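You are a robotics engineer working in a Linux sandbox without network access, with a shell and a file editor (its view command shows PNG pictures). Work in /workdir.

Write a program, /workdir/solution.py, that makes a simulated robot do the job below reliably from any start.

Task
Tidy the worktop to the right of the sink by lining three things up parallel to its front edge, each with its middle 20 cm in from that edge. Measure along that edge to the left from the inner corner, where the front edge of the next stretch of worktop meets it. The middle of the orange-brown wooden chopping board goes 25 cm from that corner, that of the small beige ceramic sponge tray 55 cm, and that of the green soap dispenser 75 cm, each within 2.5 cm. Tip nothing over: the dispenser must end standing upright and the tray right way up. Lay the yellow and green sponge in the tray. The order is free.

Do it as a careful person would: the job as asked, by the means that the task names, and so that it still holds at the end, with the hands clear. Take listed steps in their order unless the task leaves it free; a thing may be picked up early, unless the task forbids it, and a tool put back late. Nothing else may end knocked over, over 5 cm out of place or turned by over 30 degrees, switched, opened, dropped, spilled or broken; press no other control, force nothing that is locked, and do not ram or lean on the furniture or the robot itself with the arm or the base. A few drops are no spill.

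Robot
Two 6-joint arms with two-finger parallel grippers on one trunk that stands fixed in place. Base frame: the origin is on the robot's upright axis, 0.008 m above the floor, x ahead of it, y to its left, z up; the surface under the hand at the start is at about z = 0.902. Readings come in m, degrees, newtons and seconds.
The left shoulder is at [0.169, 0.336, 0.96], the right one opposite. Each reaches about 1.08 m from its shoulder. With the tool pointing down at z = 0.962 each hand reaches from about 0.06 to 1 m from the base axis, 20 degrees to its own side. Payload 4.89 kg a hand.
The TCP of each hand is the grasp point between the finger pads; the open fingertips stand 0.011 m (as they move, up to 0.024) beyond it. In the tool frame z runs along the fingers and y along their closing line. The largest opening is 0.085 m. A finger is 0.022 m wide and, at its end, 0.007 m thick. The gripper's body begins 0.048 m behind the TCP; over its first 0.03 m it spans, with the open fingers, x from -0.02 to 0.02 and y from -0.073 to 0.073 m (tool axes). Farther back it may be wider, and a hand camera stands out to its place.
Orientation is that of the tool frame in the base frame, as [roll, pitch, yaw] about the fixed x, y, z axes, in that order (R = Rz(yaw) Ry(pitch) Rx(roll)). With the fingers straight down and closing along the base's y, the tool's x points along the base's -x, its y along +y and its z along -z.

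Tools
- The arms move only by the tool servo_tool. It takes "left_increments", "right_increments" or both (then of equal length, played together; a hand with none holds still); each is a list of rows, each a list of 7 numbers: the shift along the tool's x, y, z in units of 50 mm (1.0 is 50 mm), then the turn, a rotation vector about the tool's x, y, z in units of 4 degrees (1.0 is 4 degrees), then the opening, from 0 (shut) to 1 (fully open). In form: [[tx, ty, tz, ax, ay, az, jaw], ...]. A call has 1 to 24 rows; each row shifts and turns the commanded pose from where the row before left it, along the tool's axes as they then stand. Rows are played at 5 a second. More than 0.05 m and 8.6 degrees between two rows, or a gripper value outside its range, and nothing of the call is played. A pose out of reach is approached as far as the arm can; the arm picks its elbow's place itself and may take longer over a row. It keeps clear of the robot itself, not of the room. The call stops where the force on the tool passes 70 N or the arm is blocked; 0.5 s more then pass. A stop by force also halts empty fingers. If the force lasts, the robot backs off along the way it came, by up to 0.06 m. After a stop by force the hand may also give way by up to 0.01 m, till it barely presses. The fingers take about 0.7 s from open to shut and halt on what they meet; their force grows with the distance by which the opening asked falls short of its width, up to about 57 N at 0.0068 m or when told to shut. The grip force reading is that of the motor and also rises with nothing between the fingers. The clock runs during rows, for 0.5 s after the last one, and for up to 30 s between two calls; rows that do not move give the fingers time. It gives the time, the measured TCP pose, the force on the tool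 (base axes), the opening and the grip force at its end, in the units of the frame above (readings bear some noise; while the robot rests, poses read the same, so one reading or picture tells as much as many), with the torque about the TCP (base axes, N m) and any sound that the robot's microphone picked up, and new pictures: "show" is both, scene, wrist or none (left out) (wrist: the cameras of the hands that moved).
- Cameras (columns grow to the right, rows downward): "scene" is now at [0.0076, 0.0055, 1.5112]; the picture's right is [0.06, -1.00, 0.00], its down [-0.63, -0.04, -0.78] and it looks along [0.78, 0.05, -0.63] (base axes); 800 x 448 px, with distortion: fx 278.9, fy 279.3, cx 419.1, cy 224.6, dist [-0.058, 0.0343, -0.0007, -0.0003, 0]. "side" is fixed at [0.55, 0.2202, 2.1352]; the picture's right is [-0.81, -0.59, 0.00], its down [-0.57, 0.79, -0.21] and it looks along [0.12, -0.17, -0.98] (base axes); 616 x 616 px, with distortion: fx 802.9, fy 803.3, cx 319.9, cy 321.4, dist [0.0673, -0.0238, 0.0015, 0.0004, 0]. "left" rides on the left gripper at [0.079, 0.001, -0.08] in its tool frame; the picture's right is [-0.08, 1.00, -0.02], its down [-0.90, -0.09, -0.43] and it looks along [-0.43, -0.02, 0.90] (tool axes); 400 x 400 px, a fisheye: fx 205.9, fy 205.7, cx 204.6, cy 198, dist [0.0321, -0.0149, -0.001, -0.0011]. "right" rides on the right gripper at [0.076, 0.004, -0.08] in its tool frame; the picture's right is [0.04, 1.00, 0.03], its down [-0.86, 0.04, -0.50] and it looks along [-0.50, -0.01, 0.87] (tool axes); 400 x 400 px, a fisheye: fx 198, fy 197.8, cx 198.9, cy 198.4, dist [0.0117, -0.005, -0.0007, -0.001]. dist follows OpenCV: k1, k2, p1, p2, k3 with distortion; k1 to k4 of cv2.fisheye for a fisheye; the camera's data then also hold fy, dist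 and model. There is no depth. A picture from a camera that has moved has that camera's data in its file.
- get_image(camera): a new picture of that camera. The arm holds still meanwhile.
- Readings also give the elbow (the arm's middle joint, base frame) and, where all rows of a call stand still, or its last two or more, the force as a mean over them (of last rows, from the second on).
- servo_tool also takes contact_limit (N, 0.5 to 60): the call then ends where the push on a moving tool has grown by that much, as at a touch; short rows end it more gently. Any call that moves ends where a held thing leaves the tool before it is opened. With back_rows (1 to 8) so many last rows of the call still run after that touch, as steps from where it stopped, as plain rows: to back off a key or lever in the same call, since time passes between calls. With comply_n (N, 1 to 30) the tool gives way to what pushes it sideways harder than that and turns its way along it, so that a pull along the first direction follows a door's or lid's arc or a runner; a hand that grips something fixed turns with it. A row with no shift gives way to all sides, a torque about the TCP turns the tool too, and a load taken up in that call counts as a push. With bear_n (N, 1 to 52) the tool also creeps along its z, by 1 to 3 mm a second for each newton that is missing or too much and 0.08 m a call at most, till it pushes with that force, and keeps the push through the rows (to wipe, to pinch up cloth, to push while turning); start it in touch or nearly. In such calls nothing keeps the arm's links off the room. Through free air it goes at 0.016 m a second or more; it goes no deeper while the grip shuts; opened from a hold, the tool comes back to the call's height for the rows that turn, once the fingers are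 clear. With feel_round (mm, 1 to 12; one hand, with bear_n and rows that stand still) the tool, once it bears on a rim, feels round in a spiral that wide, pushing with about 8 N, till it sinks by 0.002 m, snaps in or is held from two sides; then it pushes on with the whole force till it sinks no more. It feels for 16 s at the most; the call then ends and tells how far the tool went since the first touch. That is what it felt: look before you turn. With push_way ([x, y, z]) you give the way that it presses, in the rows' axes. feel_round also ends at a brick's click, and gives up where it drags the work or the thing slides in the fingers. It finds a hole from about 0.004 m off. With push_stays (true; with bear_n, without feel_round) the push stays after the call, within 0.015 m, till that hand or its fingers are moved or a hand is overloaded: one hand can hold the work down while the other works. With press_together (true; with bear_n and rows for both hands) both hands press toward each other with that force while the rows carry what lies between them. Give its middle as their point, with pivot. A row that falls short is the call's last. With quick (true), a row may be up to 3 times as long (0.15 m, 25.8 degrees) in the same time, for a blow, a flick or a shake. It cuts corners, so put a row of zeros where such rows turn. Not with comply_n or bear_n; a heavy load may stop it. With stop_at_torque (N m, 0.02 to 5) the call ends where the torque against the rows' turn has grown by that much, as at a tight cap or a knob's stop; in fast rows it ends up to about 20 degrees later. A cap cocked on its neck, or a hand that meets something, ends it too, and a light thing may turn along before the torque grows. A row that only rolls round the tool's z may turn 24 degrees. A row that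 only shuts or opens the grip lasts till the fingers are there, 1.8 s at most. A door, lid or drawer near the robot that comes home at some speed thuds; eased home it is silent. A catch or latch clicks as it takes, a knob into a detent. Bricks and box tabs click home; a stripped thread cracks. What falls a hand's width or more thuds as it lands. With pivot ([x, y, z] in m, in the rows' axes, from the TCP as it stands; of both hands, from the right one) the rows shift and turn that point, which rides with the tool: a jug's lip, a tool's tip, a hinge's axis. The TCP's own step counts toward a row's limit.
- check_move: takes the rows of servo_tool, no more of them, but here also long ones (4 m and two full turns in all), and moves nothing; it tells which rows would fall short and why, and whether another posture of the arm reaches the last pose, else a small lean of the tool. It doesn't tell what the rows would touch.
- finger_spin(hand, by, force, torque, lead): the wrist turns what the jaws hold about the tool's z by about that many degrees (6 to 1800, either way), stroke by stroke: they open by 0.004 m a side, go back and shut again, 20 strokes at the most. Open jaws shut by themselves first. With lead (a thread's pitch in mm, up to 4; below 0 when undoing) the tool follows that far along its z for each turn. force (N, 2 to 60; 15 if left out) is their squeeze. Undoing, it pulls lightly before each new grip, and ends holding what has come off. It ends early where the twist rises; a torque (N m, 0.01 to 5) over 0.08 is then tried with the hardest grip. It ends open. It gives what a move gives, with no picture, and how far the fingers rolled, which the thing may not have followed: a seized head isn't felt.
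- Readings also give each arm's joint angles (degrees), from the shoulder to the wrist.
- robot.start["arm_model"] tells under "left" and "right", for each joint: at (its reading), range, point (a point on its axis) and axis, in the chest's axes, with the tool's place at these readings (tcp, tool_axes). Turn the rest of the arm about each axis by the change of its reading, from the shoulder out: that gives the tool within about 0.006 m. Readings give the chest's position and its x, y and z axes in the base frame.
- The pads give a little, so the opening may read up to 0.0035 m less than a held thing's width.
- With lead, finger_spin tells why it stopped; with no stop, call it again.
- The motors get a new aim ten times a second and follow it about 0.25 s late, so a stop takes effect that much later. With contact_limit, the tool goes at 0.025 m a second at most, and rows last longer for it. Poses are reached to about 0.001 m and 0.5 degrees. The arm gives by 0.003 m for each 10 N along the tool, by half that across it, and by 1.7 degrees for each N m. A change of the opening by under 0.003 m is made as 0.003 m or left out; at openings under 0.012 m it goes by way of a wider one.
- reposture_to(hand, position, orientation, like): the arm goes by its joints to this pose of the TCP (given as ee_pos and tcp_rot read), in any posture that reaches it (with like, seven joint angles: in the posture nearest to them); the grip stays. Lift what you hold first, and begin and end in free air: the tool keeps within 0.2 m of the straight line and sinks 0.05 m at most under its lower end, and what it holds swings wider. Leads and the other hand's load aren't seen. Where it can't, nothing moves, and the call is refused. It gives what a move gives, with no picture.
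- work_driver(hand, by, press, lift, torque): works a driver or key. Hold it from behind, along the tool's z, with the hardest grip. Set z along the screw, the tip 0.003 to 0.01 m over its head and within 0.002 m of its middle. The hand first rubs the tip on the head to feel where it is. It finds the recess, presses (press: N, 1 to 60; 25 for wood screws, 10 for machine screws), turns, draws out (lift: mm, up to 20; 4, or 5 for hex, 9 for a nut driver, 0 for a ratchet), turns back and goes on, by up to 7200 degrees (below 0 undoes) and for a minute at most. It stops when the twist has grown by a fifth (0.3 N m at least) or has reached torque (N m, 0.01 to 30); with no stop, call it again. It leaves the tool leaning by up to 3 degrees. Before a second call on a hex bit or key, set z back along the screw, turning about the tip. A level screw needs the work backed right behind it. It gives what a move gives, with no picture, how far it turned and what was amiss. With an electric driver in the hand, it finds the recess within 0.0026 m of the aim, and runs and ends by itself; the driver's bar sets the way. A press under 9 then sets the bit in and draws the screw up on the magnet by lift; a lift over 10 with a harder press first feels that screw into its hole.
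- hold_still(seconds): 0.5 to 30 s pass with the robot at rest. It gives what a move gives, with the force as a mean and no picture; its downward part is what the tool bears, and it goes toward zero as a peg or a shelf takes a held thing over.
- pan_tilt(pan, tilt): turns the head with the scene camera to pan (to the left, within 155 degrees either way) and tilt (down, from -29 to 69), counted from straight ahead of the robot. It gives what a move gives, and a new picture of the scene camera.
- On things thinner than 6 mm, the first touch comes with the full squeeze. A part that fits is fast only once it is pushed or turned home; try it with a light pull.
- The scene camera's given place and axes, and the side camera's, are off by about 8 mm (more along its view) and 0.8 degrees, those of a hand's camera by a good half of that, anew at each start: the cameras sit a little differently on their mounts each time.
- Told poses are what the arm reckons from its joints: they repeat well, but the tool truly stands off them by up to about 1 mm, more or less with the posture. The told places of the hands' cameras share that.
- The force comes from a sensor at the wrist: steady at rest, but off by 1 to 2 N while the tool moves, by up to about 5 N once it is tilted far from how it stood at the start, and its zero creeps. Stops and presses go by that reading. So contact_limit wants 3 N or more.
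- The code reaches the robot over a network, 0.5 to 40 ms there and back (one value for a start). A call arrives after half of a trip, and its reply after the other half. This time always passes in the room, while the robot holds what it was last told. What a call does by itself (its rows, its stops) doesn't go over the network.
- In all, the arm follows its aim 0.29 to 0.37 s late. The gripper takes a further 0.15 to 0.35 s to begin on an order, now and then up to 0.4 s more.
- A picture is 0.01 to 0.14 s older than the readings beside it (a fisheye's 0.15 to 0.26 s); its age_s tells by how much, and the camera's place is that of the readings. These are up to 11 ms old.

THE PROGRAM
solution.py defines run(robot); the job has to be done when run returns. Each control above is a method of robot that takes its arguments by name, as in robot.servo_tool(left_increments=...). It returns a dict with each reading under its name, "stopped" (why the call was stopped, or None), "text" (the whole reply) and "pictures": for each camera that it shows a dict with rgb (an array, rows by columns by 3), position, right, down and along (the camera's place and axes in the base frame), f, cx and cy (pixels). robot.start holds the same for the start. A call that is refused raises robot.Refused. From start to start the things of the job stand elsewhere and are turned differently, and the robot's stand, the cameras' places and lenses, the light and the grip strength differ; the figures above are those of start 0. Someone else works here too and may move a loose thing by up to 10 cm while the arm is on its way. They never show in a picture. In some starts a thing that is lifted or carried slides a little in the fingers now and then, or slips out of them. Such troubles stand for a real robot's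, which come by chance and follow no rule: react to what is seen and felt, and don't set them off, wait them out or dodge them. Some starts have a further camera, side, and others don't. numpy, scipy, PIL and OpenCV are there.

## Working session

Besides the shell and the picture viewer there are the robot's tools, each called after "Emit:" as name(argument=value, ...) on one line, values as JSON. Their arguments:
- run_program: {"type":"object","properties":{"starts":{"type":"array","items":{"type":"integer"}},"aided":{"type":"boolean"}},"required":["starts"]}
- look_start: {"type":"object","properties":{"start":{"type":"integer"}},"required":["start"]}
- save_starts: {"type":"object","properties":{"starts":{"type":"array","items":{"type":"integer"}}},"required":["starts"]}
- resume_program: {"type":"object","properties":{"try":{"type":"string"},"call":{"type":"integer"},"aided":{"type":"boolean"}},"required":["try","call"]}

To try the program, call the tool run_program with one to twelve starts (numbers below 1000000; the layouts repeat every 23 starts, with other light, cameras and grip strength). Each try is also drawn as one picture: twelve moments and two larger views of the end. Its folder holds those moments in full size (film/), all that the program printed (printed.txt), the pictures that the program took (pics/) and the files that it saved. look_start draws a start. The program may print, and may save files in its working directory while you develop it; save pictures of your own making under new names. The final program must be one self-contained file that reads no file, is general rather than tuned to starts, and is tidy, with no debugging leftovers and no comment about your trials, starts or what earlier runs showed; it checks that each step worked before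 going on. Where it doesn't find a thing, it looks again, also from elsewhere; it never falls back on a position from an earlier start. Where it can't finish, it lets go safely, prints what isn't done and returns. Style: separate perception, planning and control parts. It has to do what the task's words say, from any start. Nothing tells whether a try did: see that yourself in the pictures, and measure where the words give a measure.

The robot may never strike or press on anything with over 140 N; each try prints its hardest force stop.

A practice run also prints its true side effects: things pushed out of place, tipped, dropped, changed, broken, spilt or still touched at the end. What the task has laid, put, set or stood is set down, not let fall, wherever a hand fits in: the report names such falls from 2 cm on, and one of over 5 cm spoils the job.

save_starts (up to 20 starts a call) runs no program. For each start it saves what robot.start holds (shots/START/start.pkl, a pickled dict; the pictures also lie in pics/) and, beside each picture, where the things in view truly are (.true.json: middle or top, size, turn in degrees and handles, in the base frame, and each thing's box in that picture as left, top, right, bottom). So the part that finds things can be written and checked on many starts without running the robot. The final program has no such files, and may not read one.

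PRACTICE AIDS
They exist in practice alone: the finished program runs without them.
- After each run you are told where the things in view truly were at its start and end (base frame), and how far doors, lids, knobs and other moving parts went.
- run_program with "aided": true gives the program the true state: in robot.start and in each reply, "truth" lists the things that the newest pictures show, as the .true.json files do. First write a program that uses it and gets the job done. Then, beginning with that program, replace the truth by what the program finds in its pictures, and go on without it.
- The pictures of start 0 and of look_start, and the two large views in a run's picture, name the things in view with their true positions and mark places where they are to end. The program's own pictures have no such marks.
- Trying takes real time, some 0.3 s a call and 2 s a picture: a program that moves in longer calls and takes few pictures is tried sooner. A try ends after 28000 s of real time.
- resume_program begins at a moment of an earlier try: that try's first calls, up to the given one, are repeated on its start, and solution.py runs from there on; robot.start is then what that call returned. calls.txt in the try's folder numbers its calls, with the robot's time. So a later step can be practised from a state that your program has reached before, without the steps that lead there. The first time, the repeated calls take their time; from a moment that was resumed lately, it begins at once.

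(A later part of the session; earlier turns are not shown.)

Emit:
save_starts(starts=[20,21,22,23,24,25,26,27,28,29,30,31,32,33,34,35,36,37,38,39])

```text
shots/20: start.pkl, pics/000_scene.true.json, pics/000_right.true.json, pics/000_left.true.json, pics/000_side.true.json
shots/21: start.pkl, pics/000_scene.true.json, pics/000_right.true.json, pics/000_left.true.json, pics/000_side.true.json
shots/22: start.pkl, pics/000_scene.true.json, pics/000_right.true.json, pics/000_left.true.json, pics/000_side.true.json
shots/23: start.pkl, pics/000_scene.true.json, pics/000_right.true.json, pics/000_left.true.json, pics/000_side.true.json
shots/24: start.pkl, pics/000_scene.true.json, pics/000_right.true.json, pics/000_left.true.json, pics/000_side.true.json
shots/25: start.pkl, pics/000_scene.true.json, pics/000_right.true.json, pics/000_left.true.json, pics/000_side.true.json
shots/26: start.pkl, pics/000_scene.true.json, pics/000_right.true.json, pics/000_left.true.json, pics/000_side.true.json
shots/27: start.pkl, pics/000_scene.true.json, pics/000_right.true.json, pics/000_left.true.json, pics/000_side.true.json
shots/28: start.pkl, pics/000_scene.true.json, pics/000_right.true.json, pics/000_left.true.json, pics/000_side.true.json
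shots/29: start.pkl, pics/000_scene.true.json, pics/000_right.true.json, pics/000_left.true.json, pics/000_side.true.json
shots/30: start.pkl, pics/000_scene.true.json, pics/000_right.true.json, pics/000_left.true.json, pics/000_side.true.json
shots/31: start.pkl, pics/000_scene.true.json, pics/000_right.true.json, pics/000_left.true.json, pics/000_side.true.json
shots/32: start.pkl, pics/000_scene.true.json, pics/000_right.true.json, pics/000_left.true.json, pics/000_side.true.json
shots/33: start.pkl, pics/000_scene.true.json, pics/000_right.true.json, pics/000_left.true.json, pics/000_side.true.json
shots/34: start.pkl, pics/000_scene.true.json, pics/000_right.true.json, pics/000_left.true.json, pics/000_side.true.json
shots/35: start.pkl, pics/000_scene.true.json, pics/000_right.true.json, pics/000_left.true.json, pics/000_side.true.json
shots/36: start.pkl, pics/000_scene.true.json, pics/000_right.true.json, pics/000_left.true.json, pics/000_side.true.json
shots/37: start.pkl, pics/000_scene.true.json, pics/000_right.true.json, pics/000_left.true.json, pics/000_side.true.json
shots/38: start.pkl, pics/000_scene.true.json, pics/000_right.true.json, pics/000_left.true.json, pics/000_side.true.json
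shots/39: start.pkl, pics/000_scene.true.json, pics/000_right.true.json, pics/000_left.true.json, pics/000_side.true.json
```

```bash
cd /workdir; mkdir -p dev; cat > dev/montage.py <<'EOF'
import pickle,sys,cv2,numpy as np
cam=sys.argv[1]; ids=[int(a) for a in sys.argv[4:]]; cols=int(sys.argv[2]); sc=float(sys.argv[3])
ims=[]
for i in ids:
    s=pickle.load(open(f'/workdir/shots/{i}/start.pkl','rb'))
    if cam not in s['pictures']: continue
    im=cv2.resize(s['pictures'][cam]['rgb'][...,::-1].copy(),None,fx=sc,fy=sc,interpolation=cv2.INTER_AREA if sc<1 else cv2.INTER_CUBIC)
    cv2.putText(im,str(i),(5,20),0,0.7,(0,255,255),2); ims.append(im)
while len(ims)%cols: ims.append(np.zeros_like(ims[0]))
cv2.imwrite('/workdir/dev/m.png',np.vstack([np.hstack(ims[i:i+cols]) for i in range(0,len(ims),cols)]))
EOF
python3 dev/montage.py scene 2 1 0 1 2 3 4 5 6 7
```

```text
(no output)
```

View /workdir/dev/m.png

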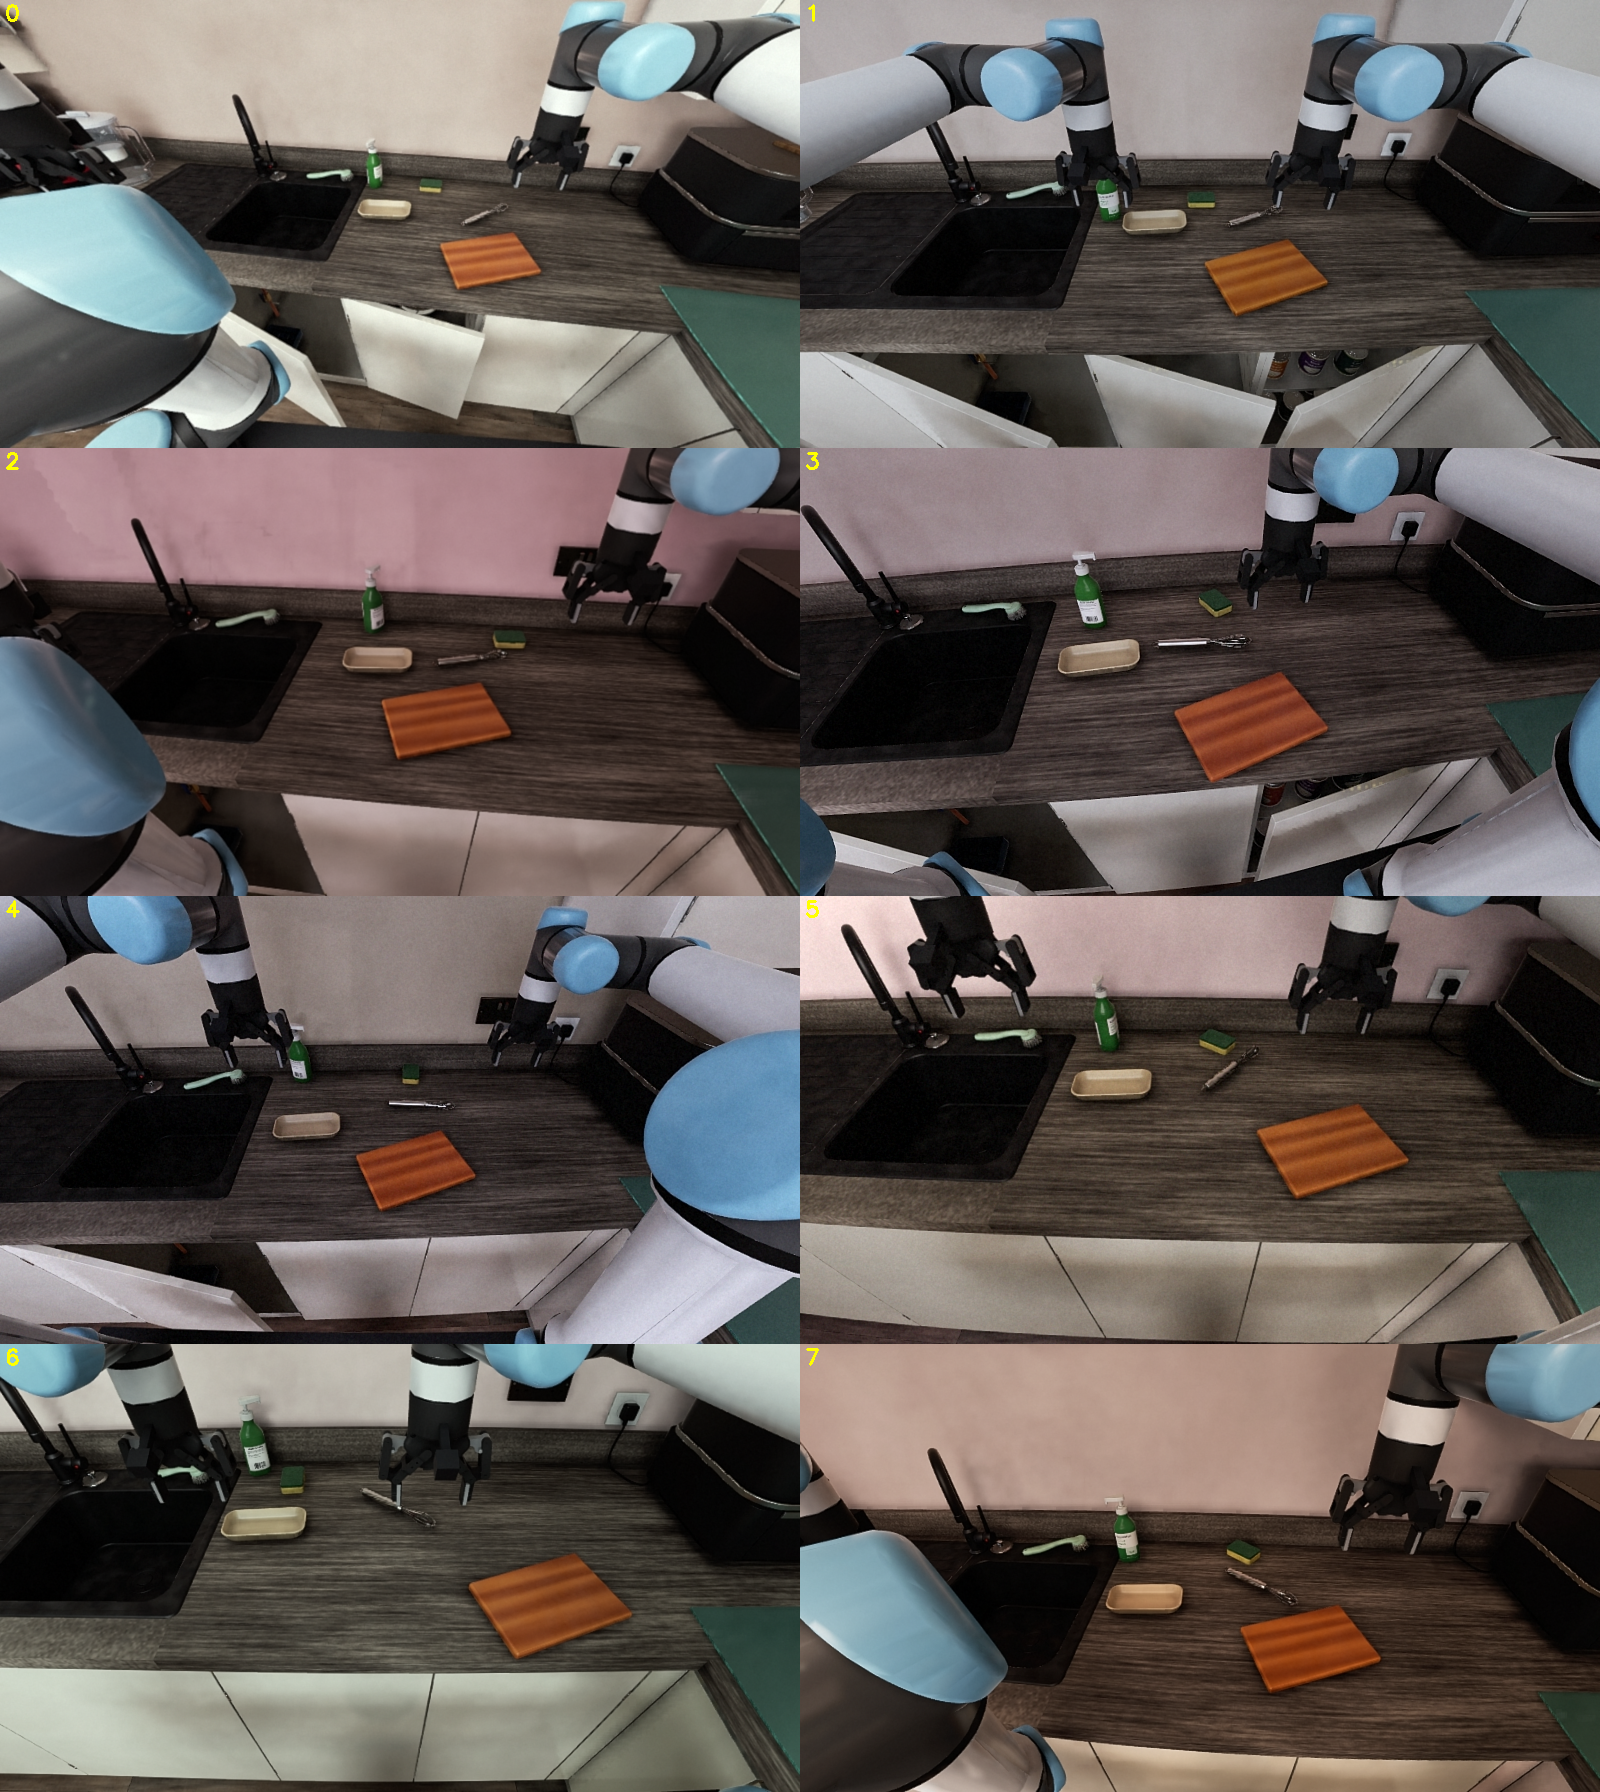

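```bash
cd /workdir; python3 dev/montage.py right 4 1 0 1 2 3 4 5 6 8 9 10 11 16; cat > dev/truth.py <<'EOF'
import json,glob,pickle,numpy as np
def load(i):
    T={}
    for f in glob.glob(f'/workdir/shots/{i}/pics/*.true.json'):
        for t in json.load(open(f))['things']: T[t['name']]=t
    return pickle.load(open(f'/workdir/shots/{i}/start.pkl','rb')),T
if __name__=='__main__':
    names=set()
    for i in range(40):
        s,T=load(i); names|=set(T)
        w=T['sink worktop']; a=np.radians(w['yaw']+90); n=np.array([np.cos(a),np.sin(a)]); l=np.array([-n[1],n[0]])
        o=np.array(w['top'][:2])
        # start 0: tray goal (0.616,-0.082) -> offset
        def uv(p):
            d=np.array(p[:2])-o; return '(%.2f,%.2f)'%(d@l+0.54,d@n+0.15)
        print(i,'side' in s['pictures'],'edge x %.2f yaw %d z %.3f'%(o[0]-0.15,w['yaw']+90,w['top'][2]),' '.join(k.split()[-1][:5]+uv(T[k]['centre'])+('%d'%(T[k]['yaw']-w['yaw']) if 'yaw' in T[k] else '') for k in ['wooden chopping board','sponge tray','soap dispenser','sponge','whisk'] if k in T), [k for k in T if k.split()[0] not in('wooden','sponge','soap','whisk','sink','worktop','mixer')], s['pictures']['scene']['f'])
    print(names)
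EOF
python3 dev/truth.py
```

```text
0 True edge x 0.41 yaw -4 z 0.902 board(0.46,0.17)20 tray(0.81,0.35)4 dispe(0.89,0.52)78 spong(0.67,0.53) whisk(0.46,0.38)38 [] 278.9
1 True edge x 0.39 yaw 5 z 0.918 board(0.46,0.19)20 tray(0.74,0.39)4 dispe(0.87,0.44)20 spong(0.60,0.51) whisk(0.44,0.42)24 [] 328.6
2 True edge x 0.37 yaw -2 z 0.914 board(0.54,0.20)20 tray(0.72,0.39)4 dispe(0.77,0.56)237 spong(0.36,0.53) whisk(0.48,0.42)16 [] 359.8
3 True edge x 0.31 yaw -7 z 0.906 board(0.47,0.12)20 tray(0.78,0.32)4 dispe(0.81,0.47)177 spong(0.50,0.51) whisk(0.55,0.35)-4 [] 379.4
4 True edge x 0.32 yaw 2 z 0.907 board(0.49,0.17)20 tray(0.77,0.31)4 dispe(0.83,0.57)160 spong(0.46,0.57) whisk(0.45,0.41)-6 [] 303.7
5 True edge x 0.32 yaw -3 z 0.912 board(0.32,0.19)20 tray(0.79,0.36)4 dispe(0.83,0.54)88 spong(0.54,0.54) whisk(0.51,0.44)50 [] 382.6
6 True edge x 0.34 yaw -1 z 0.913 board(0.25,0.13)20 tray(0.81,0.34)4 dispe(0.88,0.57)204 spong(0.78,0.51) whisk(0.52,0.40)-40 [] 401.1
7 True edge x 0.29 yaw 1 z 0.915 board(0.44,0.23)20 tray(0.81,0.34)4 dispe(0.90,0.53)18 spong(0.58,0.56) whisk(0.54,0.41)-35 [] 354.9
8 True edge x 0.31 yaw -5 z 0.900 board(0.28,0.12)20 tray(0.78,0.34)4 dispe(0.85,0.56)73 spong(0.56,0.57) whisk(0.51,0.36)-43 [] 331.5
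9 True edge x 0.32 yaw -6 z 0.913 board(0.49,0.11)20 tray(0.62,0.52)4 dispe(0.79,0.54)66 spong(0.35,0.48) whisk(0.55,0.40)24 [] 379.6
10 True edge x 0.31 yaw -4 z 0.918 board(0.35,0.20)20 tray(0.75,0.34)4 dispe(0.89,0.42)273 spong(0.37,0.54) whisk(0.46,0.38)1 [] 393.7
11 True edge x 0.44 yaw 5 z 0.907 board(0.51,0.10)20 tray(0.76,0.36)4 dispe(0.86,0.51)64 spong(0.46,0.54) [] 406.4
12 True edge x 0.30 yaw 0 z 0.915 board(0.41,0.14)20 tray(0.59,0.48)4 dispe(0.77,0.60)176 spong(0.41,0.49) whisk(0.51,0.35)19 [] 399.5
13 True edge x 0.33 yaw 4 z 0.903 board(0.36,0.22)20 tray(0.74,0.41)4 dispe(0.76,0.60)17 spong(0.55,0.52) whisk(0.51,0.41)-11 [] 311.7
14 True edge x 0.37 yaw -3 z 0.906 board(0.46,0.12)20 tray(0.80,0.32)4 dispe(0.88,0.53)247 spong(0.73,0.43) whisk(0.44,0.36)54 [] 326.1
15 True edge x 0.34 yaw -1 z 0.915 board(0.45,0.13)20 tray(0.85,0.34)4 dispe(0.90,0.47)-14 spong(0.75,0.47) whisk(0.50,0.41)-56 [] 385.7
16 True edge x 0.35 yaw 6 z 0.916 board(0.33,0.14)20 tray(0.74,0.48)4 dispe(0.88,0.58)200 spong(0.58,0.57) [] 344.8
17 True edge x 0.37 yaw 2 z 0.914 board(0.34,0.10)20 tray(0.63,0.52)4 dispe(0.79,0.54)-81 spong(0.39,0.50) [] 352.0
18 True edge x 0.32 yaw -4 z 0.908 board(0.33,0.13)20 tray(0.79,0.34)4 dispe(0.87,0.45)94 spong(0.61,0.58) whisk(0.51,0.42)54 [] 303.7
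19 True edge x 0.25 yaw -5 z 0.910 board(0.43,0.14)20 tray(0.79,0.39)4 dispe(0.82,0.59)-72 spong(0.68,0.57) whisk(0.43,0.40)-37 [] 395.0
20 True edge x 0.36 yaw 0 z 0.914 board(0.48,0.23)20 tray(0.74,0.30)4 dispe(0.85,0.41)236 spong(0.76,0.53) whisk(0.48,0.42)49 [] 352.3
21 True edge x 0.25 yaw -3 z 0.901 board(0.42,0.10)20 tray(0.80,0.45)4 dispe(0.84,0.59)142 spong(0.39,0.51) whisk(0.56,0.43)-42 [] 338.0
22 True edge x 0.24 yaw 2 z 0.902 board(0.42,0.15)20 tray(0.81,0.34)4 dispe(0.85,0.57)123 spong(0.55,0.50) whisk(0.52,0.39)-12 [] 347.1
23 True edge x 0.41 yaw -4 z 0.902 board(0.46,0.17)20 tray(0.81,0.35)4 dispe(0.89,0.52)78 spong(0.67,0.53) [] 386.5
24 True edge x 0.39 yaw 5 z 0.918 board(0.46,0.19)20 tray(0.74,0.39)4 dispe(0.87,0.44)20 spong(0.60,0.51) whisk(0.44,0.42)24 [] 325.6
25 True edge x 0.37 yaw -2 z 0.914 board(0.54,0.20)20 tray(0.72,0.39)4 dispe(0.77,0.56)237 spong(0.36,0.53) whisk(0.48,0.42)16 [] 397.5
26 True edge x 0.31 yaw -7 z 0.906 board(0.47,0.12)20 tray(0.78,0.32)4 dispe(0.81,0.47)177 spong(0.50,0.51) whisk(0.55,0.35)-4 [] 415.9
27 True edge x 0.32 yaw 2 z 0.907 board(0.49,0.17)20 tray(0.77,0.31)4 dispe(0.83,0.57)160 spong(0.46,0.57) whisk(0.45,0.41)-6 [] 347.0
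28 True edge x 0.32 yaw -3 z 0.912 board(0.32,0.19)20 tray(0.79,0.36)4 dispe(0.83,0.54)88 spong(0.54,0.54) whisk(0.51,0.44)50 [] 337.1
29 True edge x 0.34 yaw -1 z 0.913 board(0.25,0.13)20 tray(0.81,0.34)4 dispe(0.88,0.57)204 spong(0.78,0.51) whisk(0.52,0.40)-40 [] 400.9
30 True edge x 0.29 yaw 1 z 0.915 board(0.44,0.23)20 tray(0.81,0.34)4 dispe(0.90,0.53)18 spong(0.58,0.56) whisk(0.54,0.41)-35 ['dish brush'] 339.5
31 True edge x 0.31 yaw -5 z 0.900 board(0.28,0.12)20 tray(0.78,0.34)4 dispe(0.85,0.56)73 spong(0.56,0.57) whisk(0.51,0.36)-43 [] 302.4
32 True edge x 0.32 yaw -6 z 0.913 board(0.49,0.11)20 tray(0.62,0.52)4 dispe(0.79,0.54)66 spong(0.35,0.48) whisk(0.55,0.40)24 [] 336.2
33 True edge x 0.31 yaw -4 z 0.918 board(0.35,0.20)20 tray(0.75,0.34)4 dispe(0.89,0.42)273 spong(0.37,0.54) whisk(0.46,0.38)1 [] 402.1
34 True edge x 0.44 yaw 5 z 0.907 board(0.51,0.10)20 tray(0.76,0.36)4 dispe(0.86,0.51)64 spong(0.46,0.54) [] 308.2
35 True edge x 0.30 yaw 0 z 0.915 board(0.41,0.14)20 tray(0.59,0.48)4 dispe(0.77,0.60)176 spong(0.41,0.49) whisk(0.51,0.35)20 [] 372.6
36 True edge x 0.33 yaw 4 z 0.903 board(0.36,0.22)20 tray(0.74,0.41)4 dispe(0.76,0.60)17 spong(0.55,0.52) whisk(0.51,0.41)-11 [] 305.9
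37 True edge x 0.37 yaw -3 z 0.906 board(0.46,0.12)20 tray(0.80,0.32)4 dispe(0.88,0.53)247 spong(0.73,0.43) whisk(0.44,0.36)54 [] 384.6
38 True edge x 0.34 yaw -1 z 0.915 board(0.46,0.13)20 tray(0.85,0.34)4 dispe(0.90,0.47)-14 spong(0.75,0.47) [] 301.5
39 True edge x 0.35 yaw 6 z 0.916 board(0.33,0.14)20 tray(0.74,0.48)4 dispe(0.88,0.58)200 spong(0.58,0.57) whisk(0.50,0.45)14 [] 338.2
{'sponge tray', 'soap dispenser', 'worktop socket left switch', 'wooden chopping board', 'sponge', 'whisk', 'sink worktop', 'mixer tap spout', 'worktop socket right switch', 'soap dispenser pump', 'dish brush'}
```

View /workdir/dev/m.png

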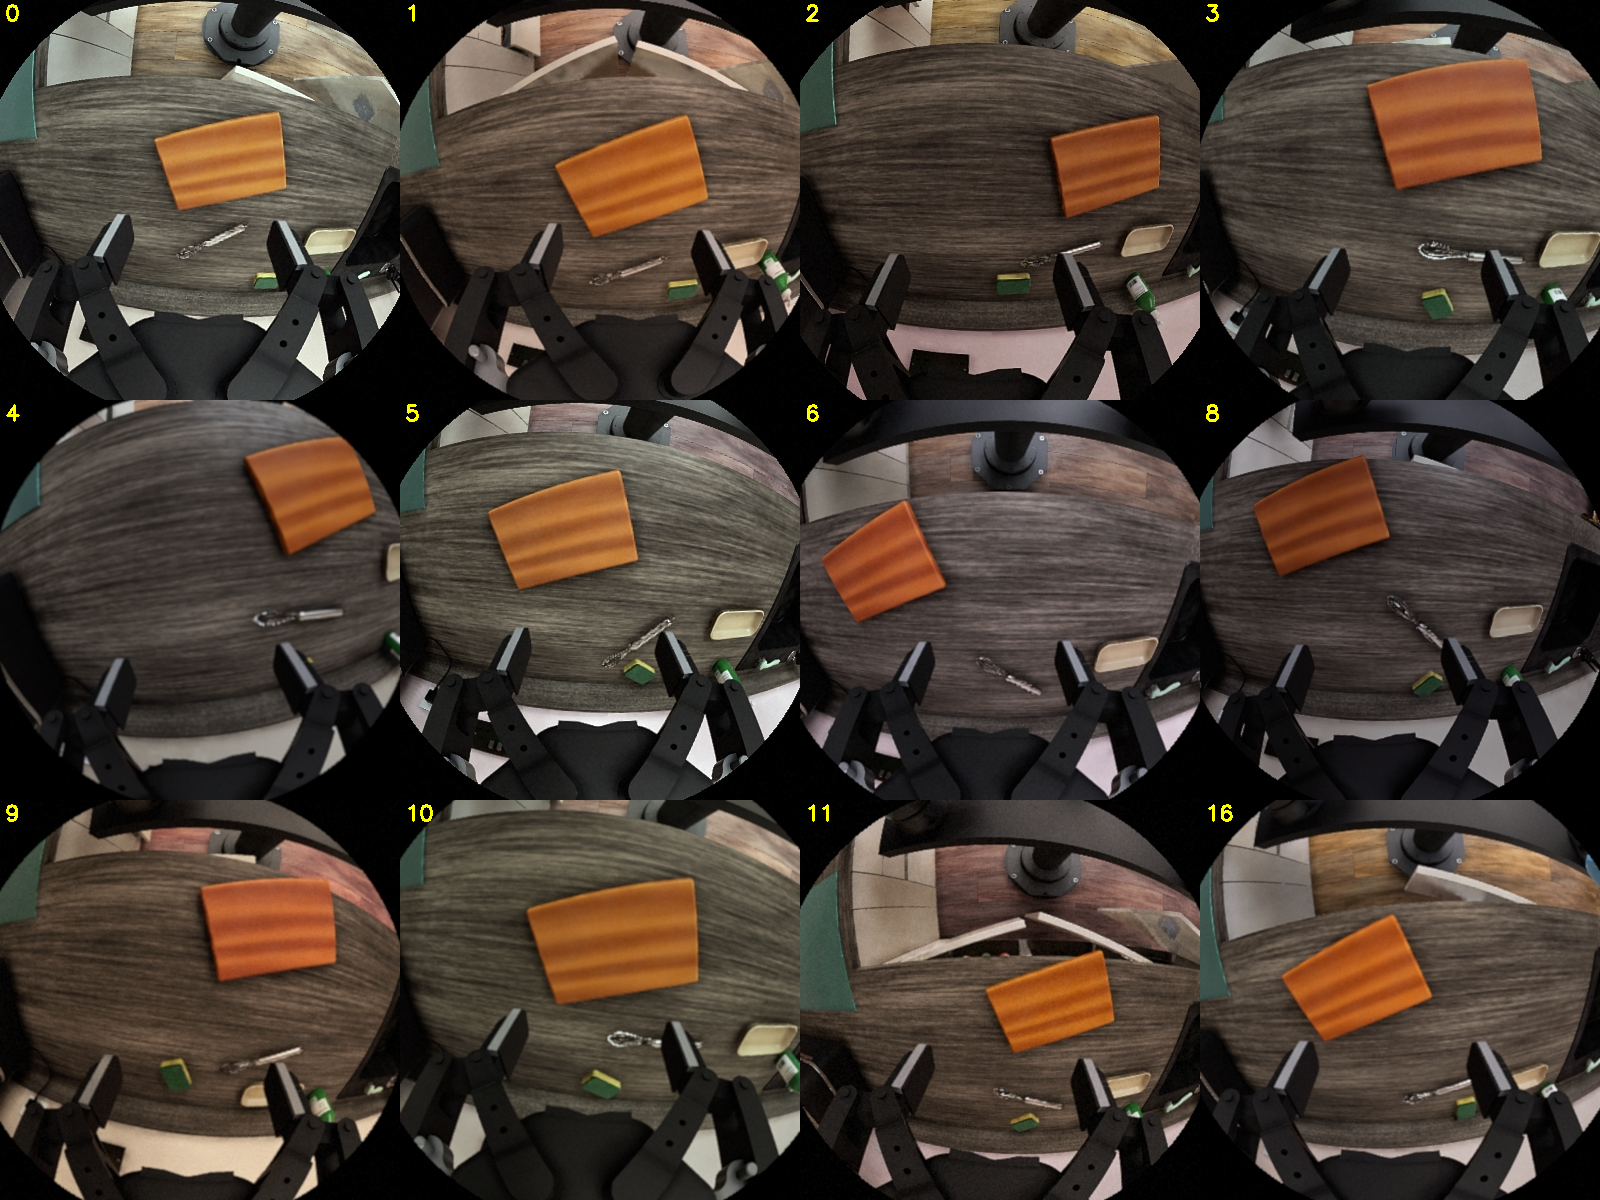

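```bash
cd /workdir; cat > dev/base.py <<'EOF'
import pickle
import numpy as np, cv2
from scipy.spatial.transform import Rotation as Rot

DOWN = np.diag([-1.0, 1.0, -1.0])
def rz(d): return Rot.from_euler('z', d, degrees=True).as_matrix()
def ry(d): return Rot.from_euler('y', d, degrees=True).as_matrix()
def rx(d): return Rot.from_euler('x', d, degrees=True).as_matrix()

class Bot:
    def __init__(s, robot):
        s.r = robot; s.st = robot.start; s.jaw = {h: min(1, s.st[h+'_gripper_width']/0.085) for h in ('left','right')}; s.T = {}; s.log = []
        s.take(robot.start)
    def take(s, rep):
        if 'left_ee_pos' in rep: s.st = rep
        tr = rep.get('truth') or []
        if isinstance(tr, dict): tr = tr.get('things', [])
        for t in tr: s.T[t['name']] = t
        return rep
    def pose(s, h): return np.array(s.st[h+'_ee_pos']), Rot.from_euler('xyz', s.st[h+'_tcp_rot'], degrees=True).as_matrix()
    def rows(s, h, p, R, step=0.045, turn=8.0, jaw=None):
        p0, R0 = s.pose(h); p = np.array(p, float)
        rv = Rot.from_matrix(R0.T @ R).as_rotvec()
        n = max(1, int(np.ceil(max(np.linalg.norm(p-p0)/step, np.degrees(np.linalg.norm(rv))/turn))))
        if jaw is not None: s.jaw[h] = jaw
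        out = []
        for i in range(n):
            Ri = R0 @ Rot.from_rotvec(rv*i/n).as_matrix()
            out.append([*(Ri.T @ (p-p0)/n/0.05), *(np.degrees(rv)/n/4), s.jaw[h]])
        return [[float(x) for x in r] for r in out]
    def move(s, h, p, R=None, step=0.045, turn=8.0, jaw=None, **kw):
        if R is None: R = s.pose(h)[1]
        rows = s.rows(h, p, R, step, turn, jaw)
        for i in range(0, len(rows), 24):
            rep = s.take(s.r.servo_tool(**{h+'_increments': rows[i:i+24]}, **kw))
            if rep['stopped']: print('STOP', rep['stopped']); break
        q, Q = s.pose(h)
        print(h, 't=%.1f' % s.st['time_s'], 'at', q, 'err', np.round(q-p, 4), 'rot %.2f' % np.degrees(Rot.from_matrix(Q.T@R).magnitude()), 'F', s.st[h+'_force'], 'M', s.st[h+'_moment'], 'w', s.st[h+'_gripper_width'])
        return rep
    def grip(s, h, jaw, n=1):
        s.jaw[h] = jaw
        rep = s.take(s.r.servo_tool(**{h+'_increments': [[0,0,0,0,0,0,jaw]]*n}))
        print(h, 't=%.1f' % s.st['time_s'], 'grip', jaw, s.st[h+'_gripper_width'], s.st[h+'_gripper_force'], 'F', s.st[h+'_force'], s.pose(h)[0], rep['stopped'])
        return rep
    def pic(s, cam, tag=''):
        rep = s.take(s.r.get_image(camera=cam))
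        s.log.append(dict(tag=tag, cam=cam, pic=rep['pictures'][cam], st={k: v for k, v in s.st.items() if k not in ('pictures',)}, T=dict(s.T)))
        return rep
    def save(s): pickle.dump(s.log, open('log.pkl', 'wb'))
    def frame(s):
        w = s.T['sink worktop']; a = np.radians(w['yaw']+90); n = np.array([np.cos(a), np.sin(a), 0]); l = np.array([-n[1], n[0], 0])
        o = np.array(w['top']) - 0.15*n - 0.54*l
        return (lambda u, v, h: o + u*l + v*n + [0, 0, h]), w['yaw']+90
EOF
cat > dev/e1.py <<'EOF'
def run(robot):
    b = Bot(robot); W, yaw = b.frame(); D = rz(yaw) @ DOWN
    print(type(robot.start.get('truth')), [m for m in dir(robot) if not m.startswith('_')])
    r = robot.check_move(right_increments=[[-14,0,0,0,0,0,1]]); print({k:v for k,v in r.items()})
    r = robot.check_move(right_increments=[[-2,0,0,0,0,0,1]]); print({k:v for k,v in r.items()})
    r = b.pic('right'); print({k:v for k,v in r.items() if k not in ('pictures','truth')})
    r = b.move('right', W(0.0, 0.11, 0.22), D); print(r['text']); b.pic('right', 'corner'); b.pic('scene', 'corner')
    b.take(robot.pan_tilt(pan=-45, tilt=15)); b.pic('scene','right'); b.take(robot.pan_tilt(pan=0, tilt=0)); b.pic('scene','up'); b.take(robot.pan_tilt(pan=45, tilt=15)); b.pic('scene','left'); b.take(robot.pan_tilt(pan=-8, tilt=45))
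    for u in (0.3, 0.6):
        b.move('right', W(u, 0.11, 0.22), D); b.pic('right', 'edge')
    b.move('right', W(0.72, 0.12, 0.06), D, jaw=0); b.grip('right', 0); b.pic('right', 'shut'); b.pic('scene', 'shut')
    r = b.move('right', W(0.72, 0.12, 0.0), D, step=0.004, contact_limit=4); print(r['text'], W(0,0,0))
    b.move('right', W(0.72, 0.12, 0.06), D); b.grip('right', 1)
    r = b.move('right', W(0.72, 0.12, 0.0), D, step=0.003, contact_limit=4); print(r['text'])
    b.move('right', W(0.72, 0.12, 0.12), D)
    c = np.array(b.T['wooden chopping board']['centre']); by = b.T['wooden chopping board']['yaw']+90
    B = rz(by) @ DOWN
    b.move('right', c+[0,0,0.15], B); b.pic('right', 'board'); print(b.T['wooden chopping board'])
    c = np.array(b.T['wooden chopping board']['centre'])
    b.move('right', c+[0,0,0.035], B)
    b.move('right', c+[0,0,0.0], B, step=0.003, contact_limit=4)
    r = b.take(robot.servo_tool(right_increments=[[0,0,0,0,0,0,1]]*6, bear_n=20)); print(r['text'])
    p = b.pose('right')[0]; g = W(0.25, 0.2, 0); g[2] = p[2]
    r = b.move('right', g, D, step=0.012, bear_n=20); print(r['text']); b.pic('right', 'dragged'); print(b.T['wooden chopping board'], g, yaw)
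    b.move('right', g+[0,0,0.2], D); b.pic('right', 'after'); print(b.T['wooden chopping board'], g, yaw)
    t = np.array(b.T['sponge tray']['centre']); d = np.array(b.T['soap dispenser']['centre'])
    b.move('left', t+[0,0,0.25], D); b.pic('left', 'tray')
    b.move('left', t+[0.03,0,0.1], D); b.pic('left', 'tray')
    b.move('left', t+[-0.03,0,0.1], rz(yaw) @ ry(-60) @ DOWN); b.pic('left', 'disp'); b.pic('scene'); b.pic('side')
    b.move('right', t+[-0.12,-0.27,0.16], rz(90) @ ry(-60) @ DOWN); b.pic('right', 'otherhand')
    d = np.array(b.T['soap dispenser']['centre'])
    b.move('left', d+[-0.07,0,0.02], rz(yaw) @ ry(-60) @ DOWN); b.pic('left', 'disp'); b.pic('right', 'otherhand')
    b.save()
EOF
cat dev/base.py dev/e1.py > solution.py
```

```text
(no output)
```

Emit:
run_program(starts=[0], aided=true)

```text
start 0: the program ran to its end; ended at 54 s after 48 calls; force stops 0; side effects: none; picture: runs/003_start0/film.png
truly, at the start (base frame, m): soap dispenser middle [0.962, 0.234, 0.985], turned -16.0 degrees; sink worktop top [0.565, -0.089, 0.902], turned -94.0 degrees; wooden chopping board middle [0.578, -0.168, 0.91], turned -74.0 degrees; sponge tray middle [0.781, 0.169, 0.915], turned -90.0 degrees; sponge middle [0.957, 0.011, 0.915]; whisk middle [0.786, -0.185, 0.916], turned -56.0 degrees
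truly, at the end (base frame, m): soap dispenser middle [0.962, 0.234, 0.985], turned -16.0 degrees; sink worktop top [0.565, -0.089, 0.902], turned -94.0 degrees; wooden chopping board middle [0.577, -0.451, 0.91], turned -93.0 degrees; sponge tray middle [0.781, 0.169, 0.915], turned -90.0 degrees; sponge middle [0.957, 0.011, 0.915]; soap dispenser pump middle [0.953, 0.237, 1.09], slid to -0.0 (shut 0.0, open 0.013); whisk middle [0.786, -0.185, 0.916], turned -56.0 degrees; dish brush middle [1.0, 0.433, 0.924], turned -92.0 degrees
truly, parts that move: air fryer drawer slides from 0 (shut) to 240 (open) mm: 0 at the start, 0 to 0 on the way, 0 at the end; air fryer heat dial turns from 0 (shut) to 240 (open) degrees: 0 at the start, 0 to 0 on the way, 0 at the end; soap dispenser pump slides from 0 (shut) to 13 (open) mm: -0 at the start, -0 to -0 on the way, -0 at the end
oint angles: [12.9, 16.6, 0.0, 103.6, 120.5, 91.1, -3.3]
right_elbow: [0.177, -0.3861, 1.367]
right joints allow a turn about the tool's z of: [170.0, -170.0]
chest position: [-0.0004, -0.0001, 0.96]
chest axes: [[1.0, 0.0, 0.0004], [0.0, 1.0, 0.0], [-0.0004, 0.0, 1.0]]
head pan, tilt: [-7.9, 45.0]
right t=40.4 at [ 0.5955 -0.3771  0.9289] err [0.0009 0.0047 0.0002] rot 1.71 F [-0.3, 11.0, 22.0] M [0.45, -0.1, 0.18] w 0.0864
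time_s: 40.4
left_ee_pos: [0.3761, 0.614, 1.2215]
left_tcp_rot: [-179.9, 0.0, 179.9]
left_force: [0.3, -0.5, 0.4]
left_moment: [0.07, 0.05, 0.02]
left_gripper_width: 0.0852
left_gripper_force: 0.1
left_joint angles: [-52.6, -18.2, 0.0, 93.4, 75.1, 90.0, -52.7]
left_elbow: [-0.0151, 0.3099, 1.364]
right_ee_pos: [0.5955, -0.3771, 0.9289]
right_tcp_rot: [178.4, 0.1, 176.6]
right_force: [-0.3, 11.0, 22.0]
right_moment: [0.45, -0.1, 0.18]
right_gripper_width: 0.0864
right_gripper_force: 4.1
right_joint angles: [-10.7, 11.6, 0.0, 110.0, 121.5, 88.4, -7.3]
right_elbow: [0.1452, -0.4291, 1.3761]
right joints allow a turn about the tool's z of: [180.0, -160.0]
chest position: [-0.0004, 0.0003, 0.96]
chest axes: [[1.0, 0.0, 0.0005], [0.0, 1.0, -0.0005], [-0.0005, 0.0005, 1.0]]
head pan, tilt: [-7.9, 45.0]
{'name': 'wooden chopping board', 'centre': [0.577, -0.45, 0.91], 'size': [0.25, 0.17, 0.017], 'yaw': -93.0, 'tilt': 0, 'foot_top_z': [0.902, 0.919]} [ 0.59464883 -0.3817814   0.9287    ] -4.0
STOP stopped in row 3 (right hand): the held thing left the tool; the commanded pose is now the measured one
right t=41.4 at [ 0.5948 -0.3824  1.0007] err [ 0.0002 -0.0006 -0.128 ] rot 0.57 F [0.0, -0.3, 0.0] M [0.01, 0.02, -0.02] w 0.0852
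{'name': 'wooden chopping board', 'centre': [0.577, -0.451, 0.91], 'size': [0.25, 0.17, 0.017], 'yaw': -93.0, 'tilt': 0, 'foot_top_z': [0.902, 0.919]} [ 0.59464883 -0.3817814   0.9287    ] -4.0
left t=44.9 at [0.781  0.1688 1.1658] err [ 0.     -0.0002  0.0008] rot 0.10 F [0.2, -0.1, 0.5] M [0.0, 0.05, 0.05] w 0.0852
left t=46.5 at [0.8114 0.1694 1.0153] err [0.0004 0.0004 0.0003] rot 0.14 F [0.4, 0.1, 0.4] M [-0.04, 0.05, 0.02] w 0.0852
left t=48.8 at [0.7505 0.1689 1.0152] err [-0.0005 -0.0001  0.0002] rot 0.14 F [-0.2, -1.5, 0.1] M [0.11, 0.05, 0.21] w 0.0852
right t=52.4 at [ 0.6606 -0.1009  1.0753] err [-0.0004  0.0001  0.0003] rot 0.19 F [-0.9, -0.4, 0.6] M [-0.02, -0.07, -0.08] w 0.0852
left t=53.9 at [0.8917 0.2348 1.0054] err [-0.0003  0.0008  0.0004] rot 0.19 F [0.1, -0.6, -0.6] M [0.04, -0.03, 0.11] w 0.0852
```

```bash
cd /workdir; ls runs/003_start0 runs/003_start0/pics; grep -v -E '^(left_|right_|chest|head|time_s|right joints|left joints)' runs/003_start0/printed.txt | cut -c1-900; cut -c1-200 runs/003_start0/calls.txt | head -60
```

```text
runs/003_start0:
calls.txt
film
film.png
log.pkl
pics
printed.txt
solution.py

runs/003_start0/pics:
000_left.json
000_left.png
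000_right.json
000_right.png
000_scene.json
000_scene.png
000_side.json
000_side.png
003_right.json
003_right.png
005_right.json
005_right.png
006_scene.json
006_scene.png
007_scene.json
007_scene.png
008_scene.json
008_scene.png
009_scene.json
009_scene.png
010_scene.json
010_scene.png
011_scene.json
011_scene.png
012_scene.json
012_scene.png
013_scene.json
013_scene.png
015_right.json
015_right.png
018_right.json
018_right.png
021_right.json
021_right.png
022_scene.json
022_scene.png
031_right.json
031_right.png
038_right.json
038_right.png
040_right.json
040_right.png
042_left.json
042_left.png
045_left.json
045_left.png
047_left.json
047_left.png
048_scene.json
048_scene.png
049_side.json
049_side.png
051_right.json
051_right.png
054_left.json
054_left.png
055_right.json
055_right.png
<class 'list'> ['Refused', 'start']
{'stopped': None, 'text': 'right hand would fall short: row 1 (row 1: joint 3 at its end (1 is at the shoulder); short by 0.42 m and 0.0 degrees; no clear posture reaches the last pose from here)', 'right hand would fall short': 'row 1 (row 1: joint 3 at its end (1 is at the shoulder); short by 0.42 m and 0.0 degrees; no clear posture reaches the last pose from here)', 'truth': [{'name': 'soap dispenser', 'centre': [0.962, 0.234, 0.985], 'size': [0.058, 0.05, 0.167], 'yaw': -16.0, 'tilt': 0, 'foot_top_z': [0.902, 1.069]}, {'name': 'sink worktop', 'top': [0.565, -0.089, 0.902], 'size': [0.76, 0.22], 'yaw': -94.0}, {'name': 'wooden chopping board', 'centre': [0.578, -0.168, 0.91], 'size': [0.25, 0.17, 0.017], 'yaw': -74.0, 'tilt': 0, 'foot_top_z': [0.902, 0.919]}, {'name': 'sponge tray', 'centre': [0.781, 0.169, 0.915], 'size': [0.18, 0.09, 0.026], 'yaw': -90.0, 'tilt': 0, 'foot_top_z': [0
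{'stopped': None, 'text': 'every row is in reach', 'every row is in reach': '', 'truth': [{'name': 'soap dispenser', 'centre': [0.962, 0.234, 0.985], 'size': [0.058, 0.05, 0.167], 'yaw': -16.0, 'tilt': 0, 'foot_top_z': [0.902, 1.069]}, {'name': 'sink worktop', 'top': [0.565, -0.089, 0.902], 'size': [0.76, 0.22], 'yaw': -94.0}, {'name': 'wooden chopping board', 'centre': [0.578, -0.168, 0.91], 'size': [0.25, 0.17, 0.017], 'yaw': -74.0, 'tilt': 0, 'foot_top_z': [0.902, 0.919]}, {'name': 'sponge tray', 'centre': [0.781, 0.169, 0.915], 'size': [0.18, 0.09, 0.026], 'yaw': -90.0, 'tilt': 0, 'foot_top_z': [0.902, 0.928]}, {'name': 'sponge', 'centre': [0.957, 0.011, 0.915], 'corners': [[0.978, -0.031, 0.925], [0.985, 0.049, 0.925], [0.936, 0.053, 0.925], [0.929, -0.027, 0.925]], 'top_z': 0.927}, {'name': 'whisk', 'centre': [0.786, -0.185, 0.916], 'size': [0.214, 0.029, 0.028], 'yaw': -56.0, 'til
{'stopped': None, 'text': 'taken', 'taken': ''}
right t=2.8 at [ 0.4875 -0.6247  1.1229] err [0.0001 0.0002 0.0009] rot 0.30 F [0.1, 0.4, 0.5] M [-0.06, 0.02, -0.02] w 0.0852
right t=11.7 at [ 0.5087 -0.3256  1.1224] err [0.0003 0.     0.0004] rot 0.44 F [0.1, 0.0, 0.1] M [-0.03, 0.01, -0.01] w 0.0852
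right t=14.7 at [ 0.529  -0.0279  1.1238] err [-0.0003 -0.0015  0.0018] rot 0.37 F [-0.1, -0.2, 0.4] M [0.01, -0.02, 0.0] w 0.0852
right t=16.4 at [0.5478 0.0923 0.961 ] err [ 0.0002 -0.0004 -0.001 ] rot 0.37 F [-0.6, 0.0, 0.2] M [0.0, -0.11, -0.01] w 0.0
right t=18.1 grip 0 0.0 45.8 F [-0.1, -0.3, 0.2] [0.548  0.0931 0.9616] None
STOP stopped in row 11 (right hand): the force on the tool changed by as much as was asked; the commanded pose now lies on the row's line, as far along as the tool got
right t=20.9 at [0.5483 0.0933 0.9266] err [0.0007 0.0006 0.0246] rot 0.30 F [-0.4, -0.6, 1.2] M [0.05, 0.0, 0.02] w 0.0
stopped in row 11 (right hand): the force on the tool changed by as much as was asked; the commanded pose now lies on the row's line, as far along as the tool got [ 0.3776969  -0.61722112  0.902     ]
right t=21.8 at [0.5476 0.0917 0.9612] err [-0.     -0.001  -0.0008] rot 0.64 F [-0.2, -0.3, -0.2] M [0.03, -0.02, 0.0] w 0.0
right t=23.5 grip 1 0.0852 0.0 F [-0.1, 0.0, 0.3] [0.5474 0.0917 0.9616] None
STOP stopped in row 19 (right hand): the force on the tool changed by as much as was asked; the commanded pose now lies on the row's line, as far along as the tool got
right t=27.8 at [0.5479 0.092  0.9134] err [ 0.0003 -0.0007  0.0114] rot 0.30 F [-0.9, -0.4, 1.8] M [0.0, -0.12, -0.01] w 0.0852
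stopped in row 19 (right hand): the force on the tool changed by as much as was asked; the commanded pose now lies on the row's line, as far along as the tool got
right t=29.1 at [0.5467 0.0933 1.0217] err [-0.0009  0.0006 -0.0003] rot 0.68 F [0.1, -0.2, -0.1] M [0.01, 0.01, -0.03] w 0.0852
right t=30.9 at [ 0.5771 -0.1687  1.0611] err [-0.0009 -0.0007  0.0011] rot 0.37 F [0.0, 0.4, -0.2] M [-0.09, 0.01, -0.02] w 0.0852
{'name': 'wooden chopping board', 'centre': [0.578, -0.168, 0.91], 'size': [0.25, 0.17, 0.017], 'yaw': -74.0, 'tilt': 0, 'foot_top_z': [0.902, 0.919]}
right t=32.2 at [ 0.5783 -0.1679  0.9444] err [ 0.0003  0.0001 -0.0006] rot 0.28 F [0.0, 0.2, 0.2] M [-0.02, -0.03, -0.01] w 0.0852
STOP stopped in row 7 (right hand): the force on the tool changed by as much as was asked; the commanded pose now lies on the row's line, as far along as the tool got
right t=34.2 at [ 0.5781 -0.1679  0.9296] err [0.0001 0.0001 0.0196] rot 0.36 F [-1.1, 0.5, 2.6] M [-0.12, -0.04, -0.05] w 0.0852
right t=40.4 at [ 0.5955 -0.3771  0.9289] err [0.0009 0.0047 0.0002] rot 1.71 F [-0.3, 11.0, 22.0] M [0.45, -0.1, 0.18] w 0.0864
{'name': 'wooden chopping board', 'centre': [0.577, -0.45, 0.91], 'size': [0.25, 0.17, 0.017], 'yaw': -93.0, 'tilt': 0, 'foot_top_z': [0.902, 0.919]} [ 0.59464883 -0.3817814   0.9287    ] -4.0
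STOP stopped in row 3 (right hand): the held thing left the tool; the commanded pose is now the measured one
right t=41.4 at [ 0.5948 -0.3824  1.0007] err [ 0.0002 -0.0006 -0.128 ] rot 0.57 F [0.0, -0.3, 0.0] M [0.01, 0.02, -0.02] w 0.0852
{'name': 'wooden chopping board', 'centre': [0.577, -0.451, 0.91], 'size': [0.25, 0.17, 0.017], 'yaw': -93.0, 'tilt': 0, 'foot_top_z': [0.902, 0.919]} [ 0.59464883 -0.3817814   0.9287    ] -4.0
left t=44.9 at [0.781  0.1688 1.1658] err [ 0.     -0.0002  0.0008] rot 0.10 F [0.2, -0.1, 0.5] M [0.0, 0.05, 0.05] w 0.0852
left t=46.5 at [0.8114 0.1694 1.0153] err [0.0004 0.0004 0.0003] rot 0.14 F [0.4, 0.1, 0.4] M [-0.04, 0.05, 0.02] w 0.0852
left t=48.8 at [0.7505 0.1689 1.0152] err [-0.0005 -0.0001  0.0002] rot 0.14 F [-0.2, -1.5, 0.1] M [0.11, 0.05, 0.21] w 0.0852
right t=52.4 at [ 0.6606 -0.1009  1.0753] err [-0.0004  0.0001  0.0003] rot 0.19 F [-0.9, -0.4, 0.6] M [-0.02, -0.07, -0.08] w 0.0852
left t=53.9 at [0.8917 0.2348 1.0054] err [-0.0003  0.0008  0.0004] rot 0.19 F [0.1, -0.6, -0.6] M [0.04, -0.03, 0.11] w 0.0852
1 0.1 s check_move
2 0.1 s check_move
3 0.1 s get_image
4 2.8 s servo_tool
5 2.9 s get_image
6 2.9 s get_image
7 4.5 s pan_tilt
8 4.5 s get_image
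9 6.1 s pan_tilt
10 6.2 s get_image
11 7.7 s pan_tilt
12 7.8 s get_image
13 9.4 s pan_tilt
14 11.7 s servo_tool
15 11.7 s get_image
16 14.7 s servo_tool
17 14.7 s get_image
18 16.4 s servo_tool
19 18.1 s servo_tool
20 18.2 s get_image
21 18.2 s get_image
22 20.9 s servo_tool
23 21.8 s servo_tool
24 23.5 s servo_tool
25 27.8 s servo_tool
26 29.1 s servo_tool
27 30.9 s servo_tool
28 31.0 s get_image
29 32.2 s servo_tool
30 34.2 s servo_tool
31 36.1 s servo_tool
32 40.4 s servo_tool
33 40.4 s get_image
34 41.4 s servo_tool
35 41.5 s get_image
36 44.9 s servo_tool
37 45.0 s get_image
38 46.5 s servo_tool
39 46.5 s get_image
40 48.8 s servo_tool
41 48.8 s get_image
42 48.8 s get_image
43 48.9 s get_image
44 52.4 s servo_tool
45 52.4 s get_image
46 53.9 s servo_tool
47 53.9 s get_image
48 54.0 s get_image
```

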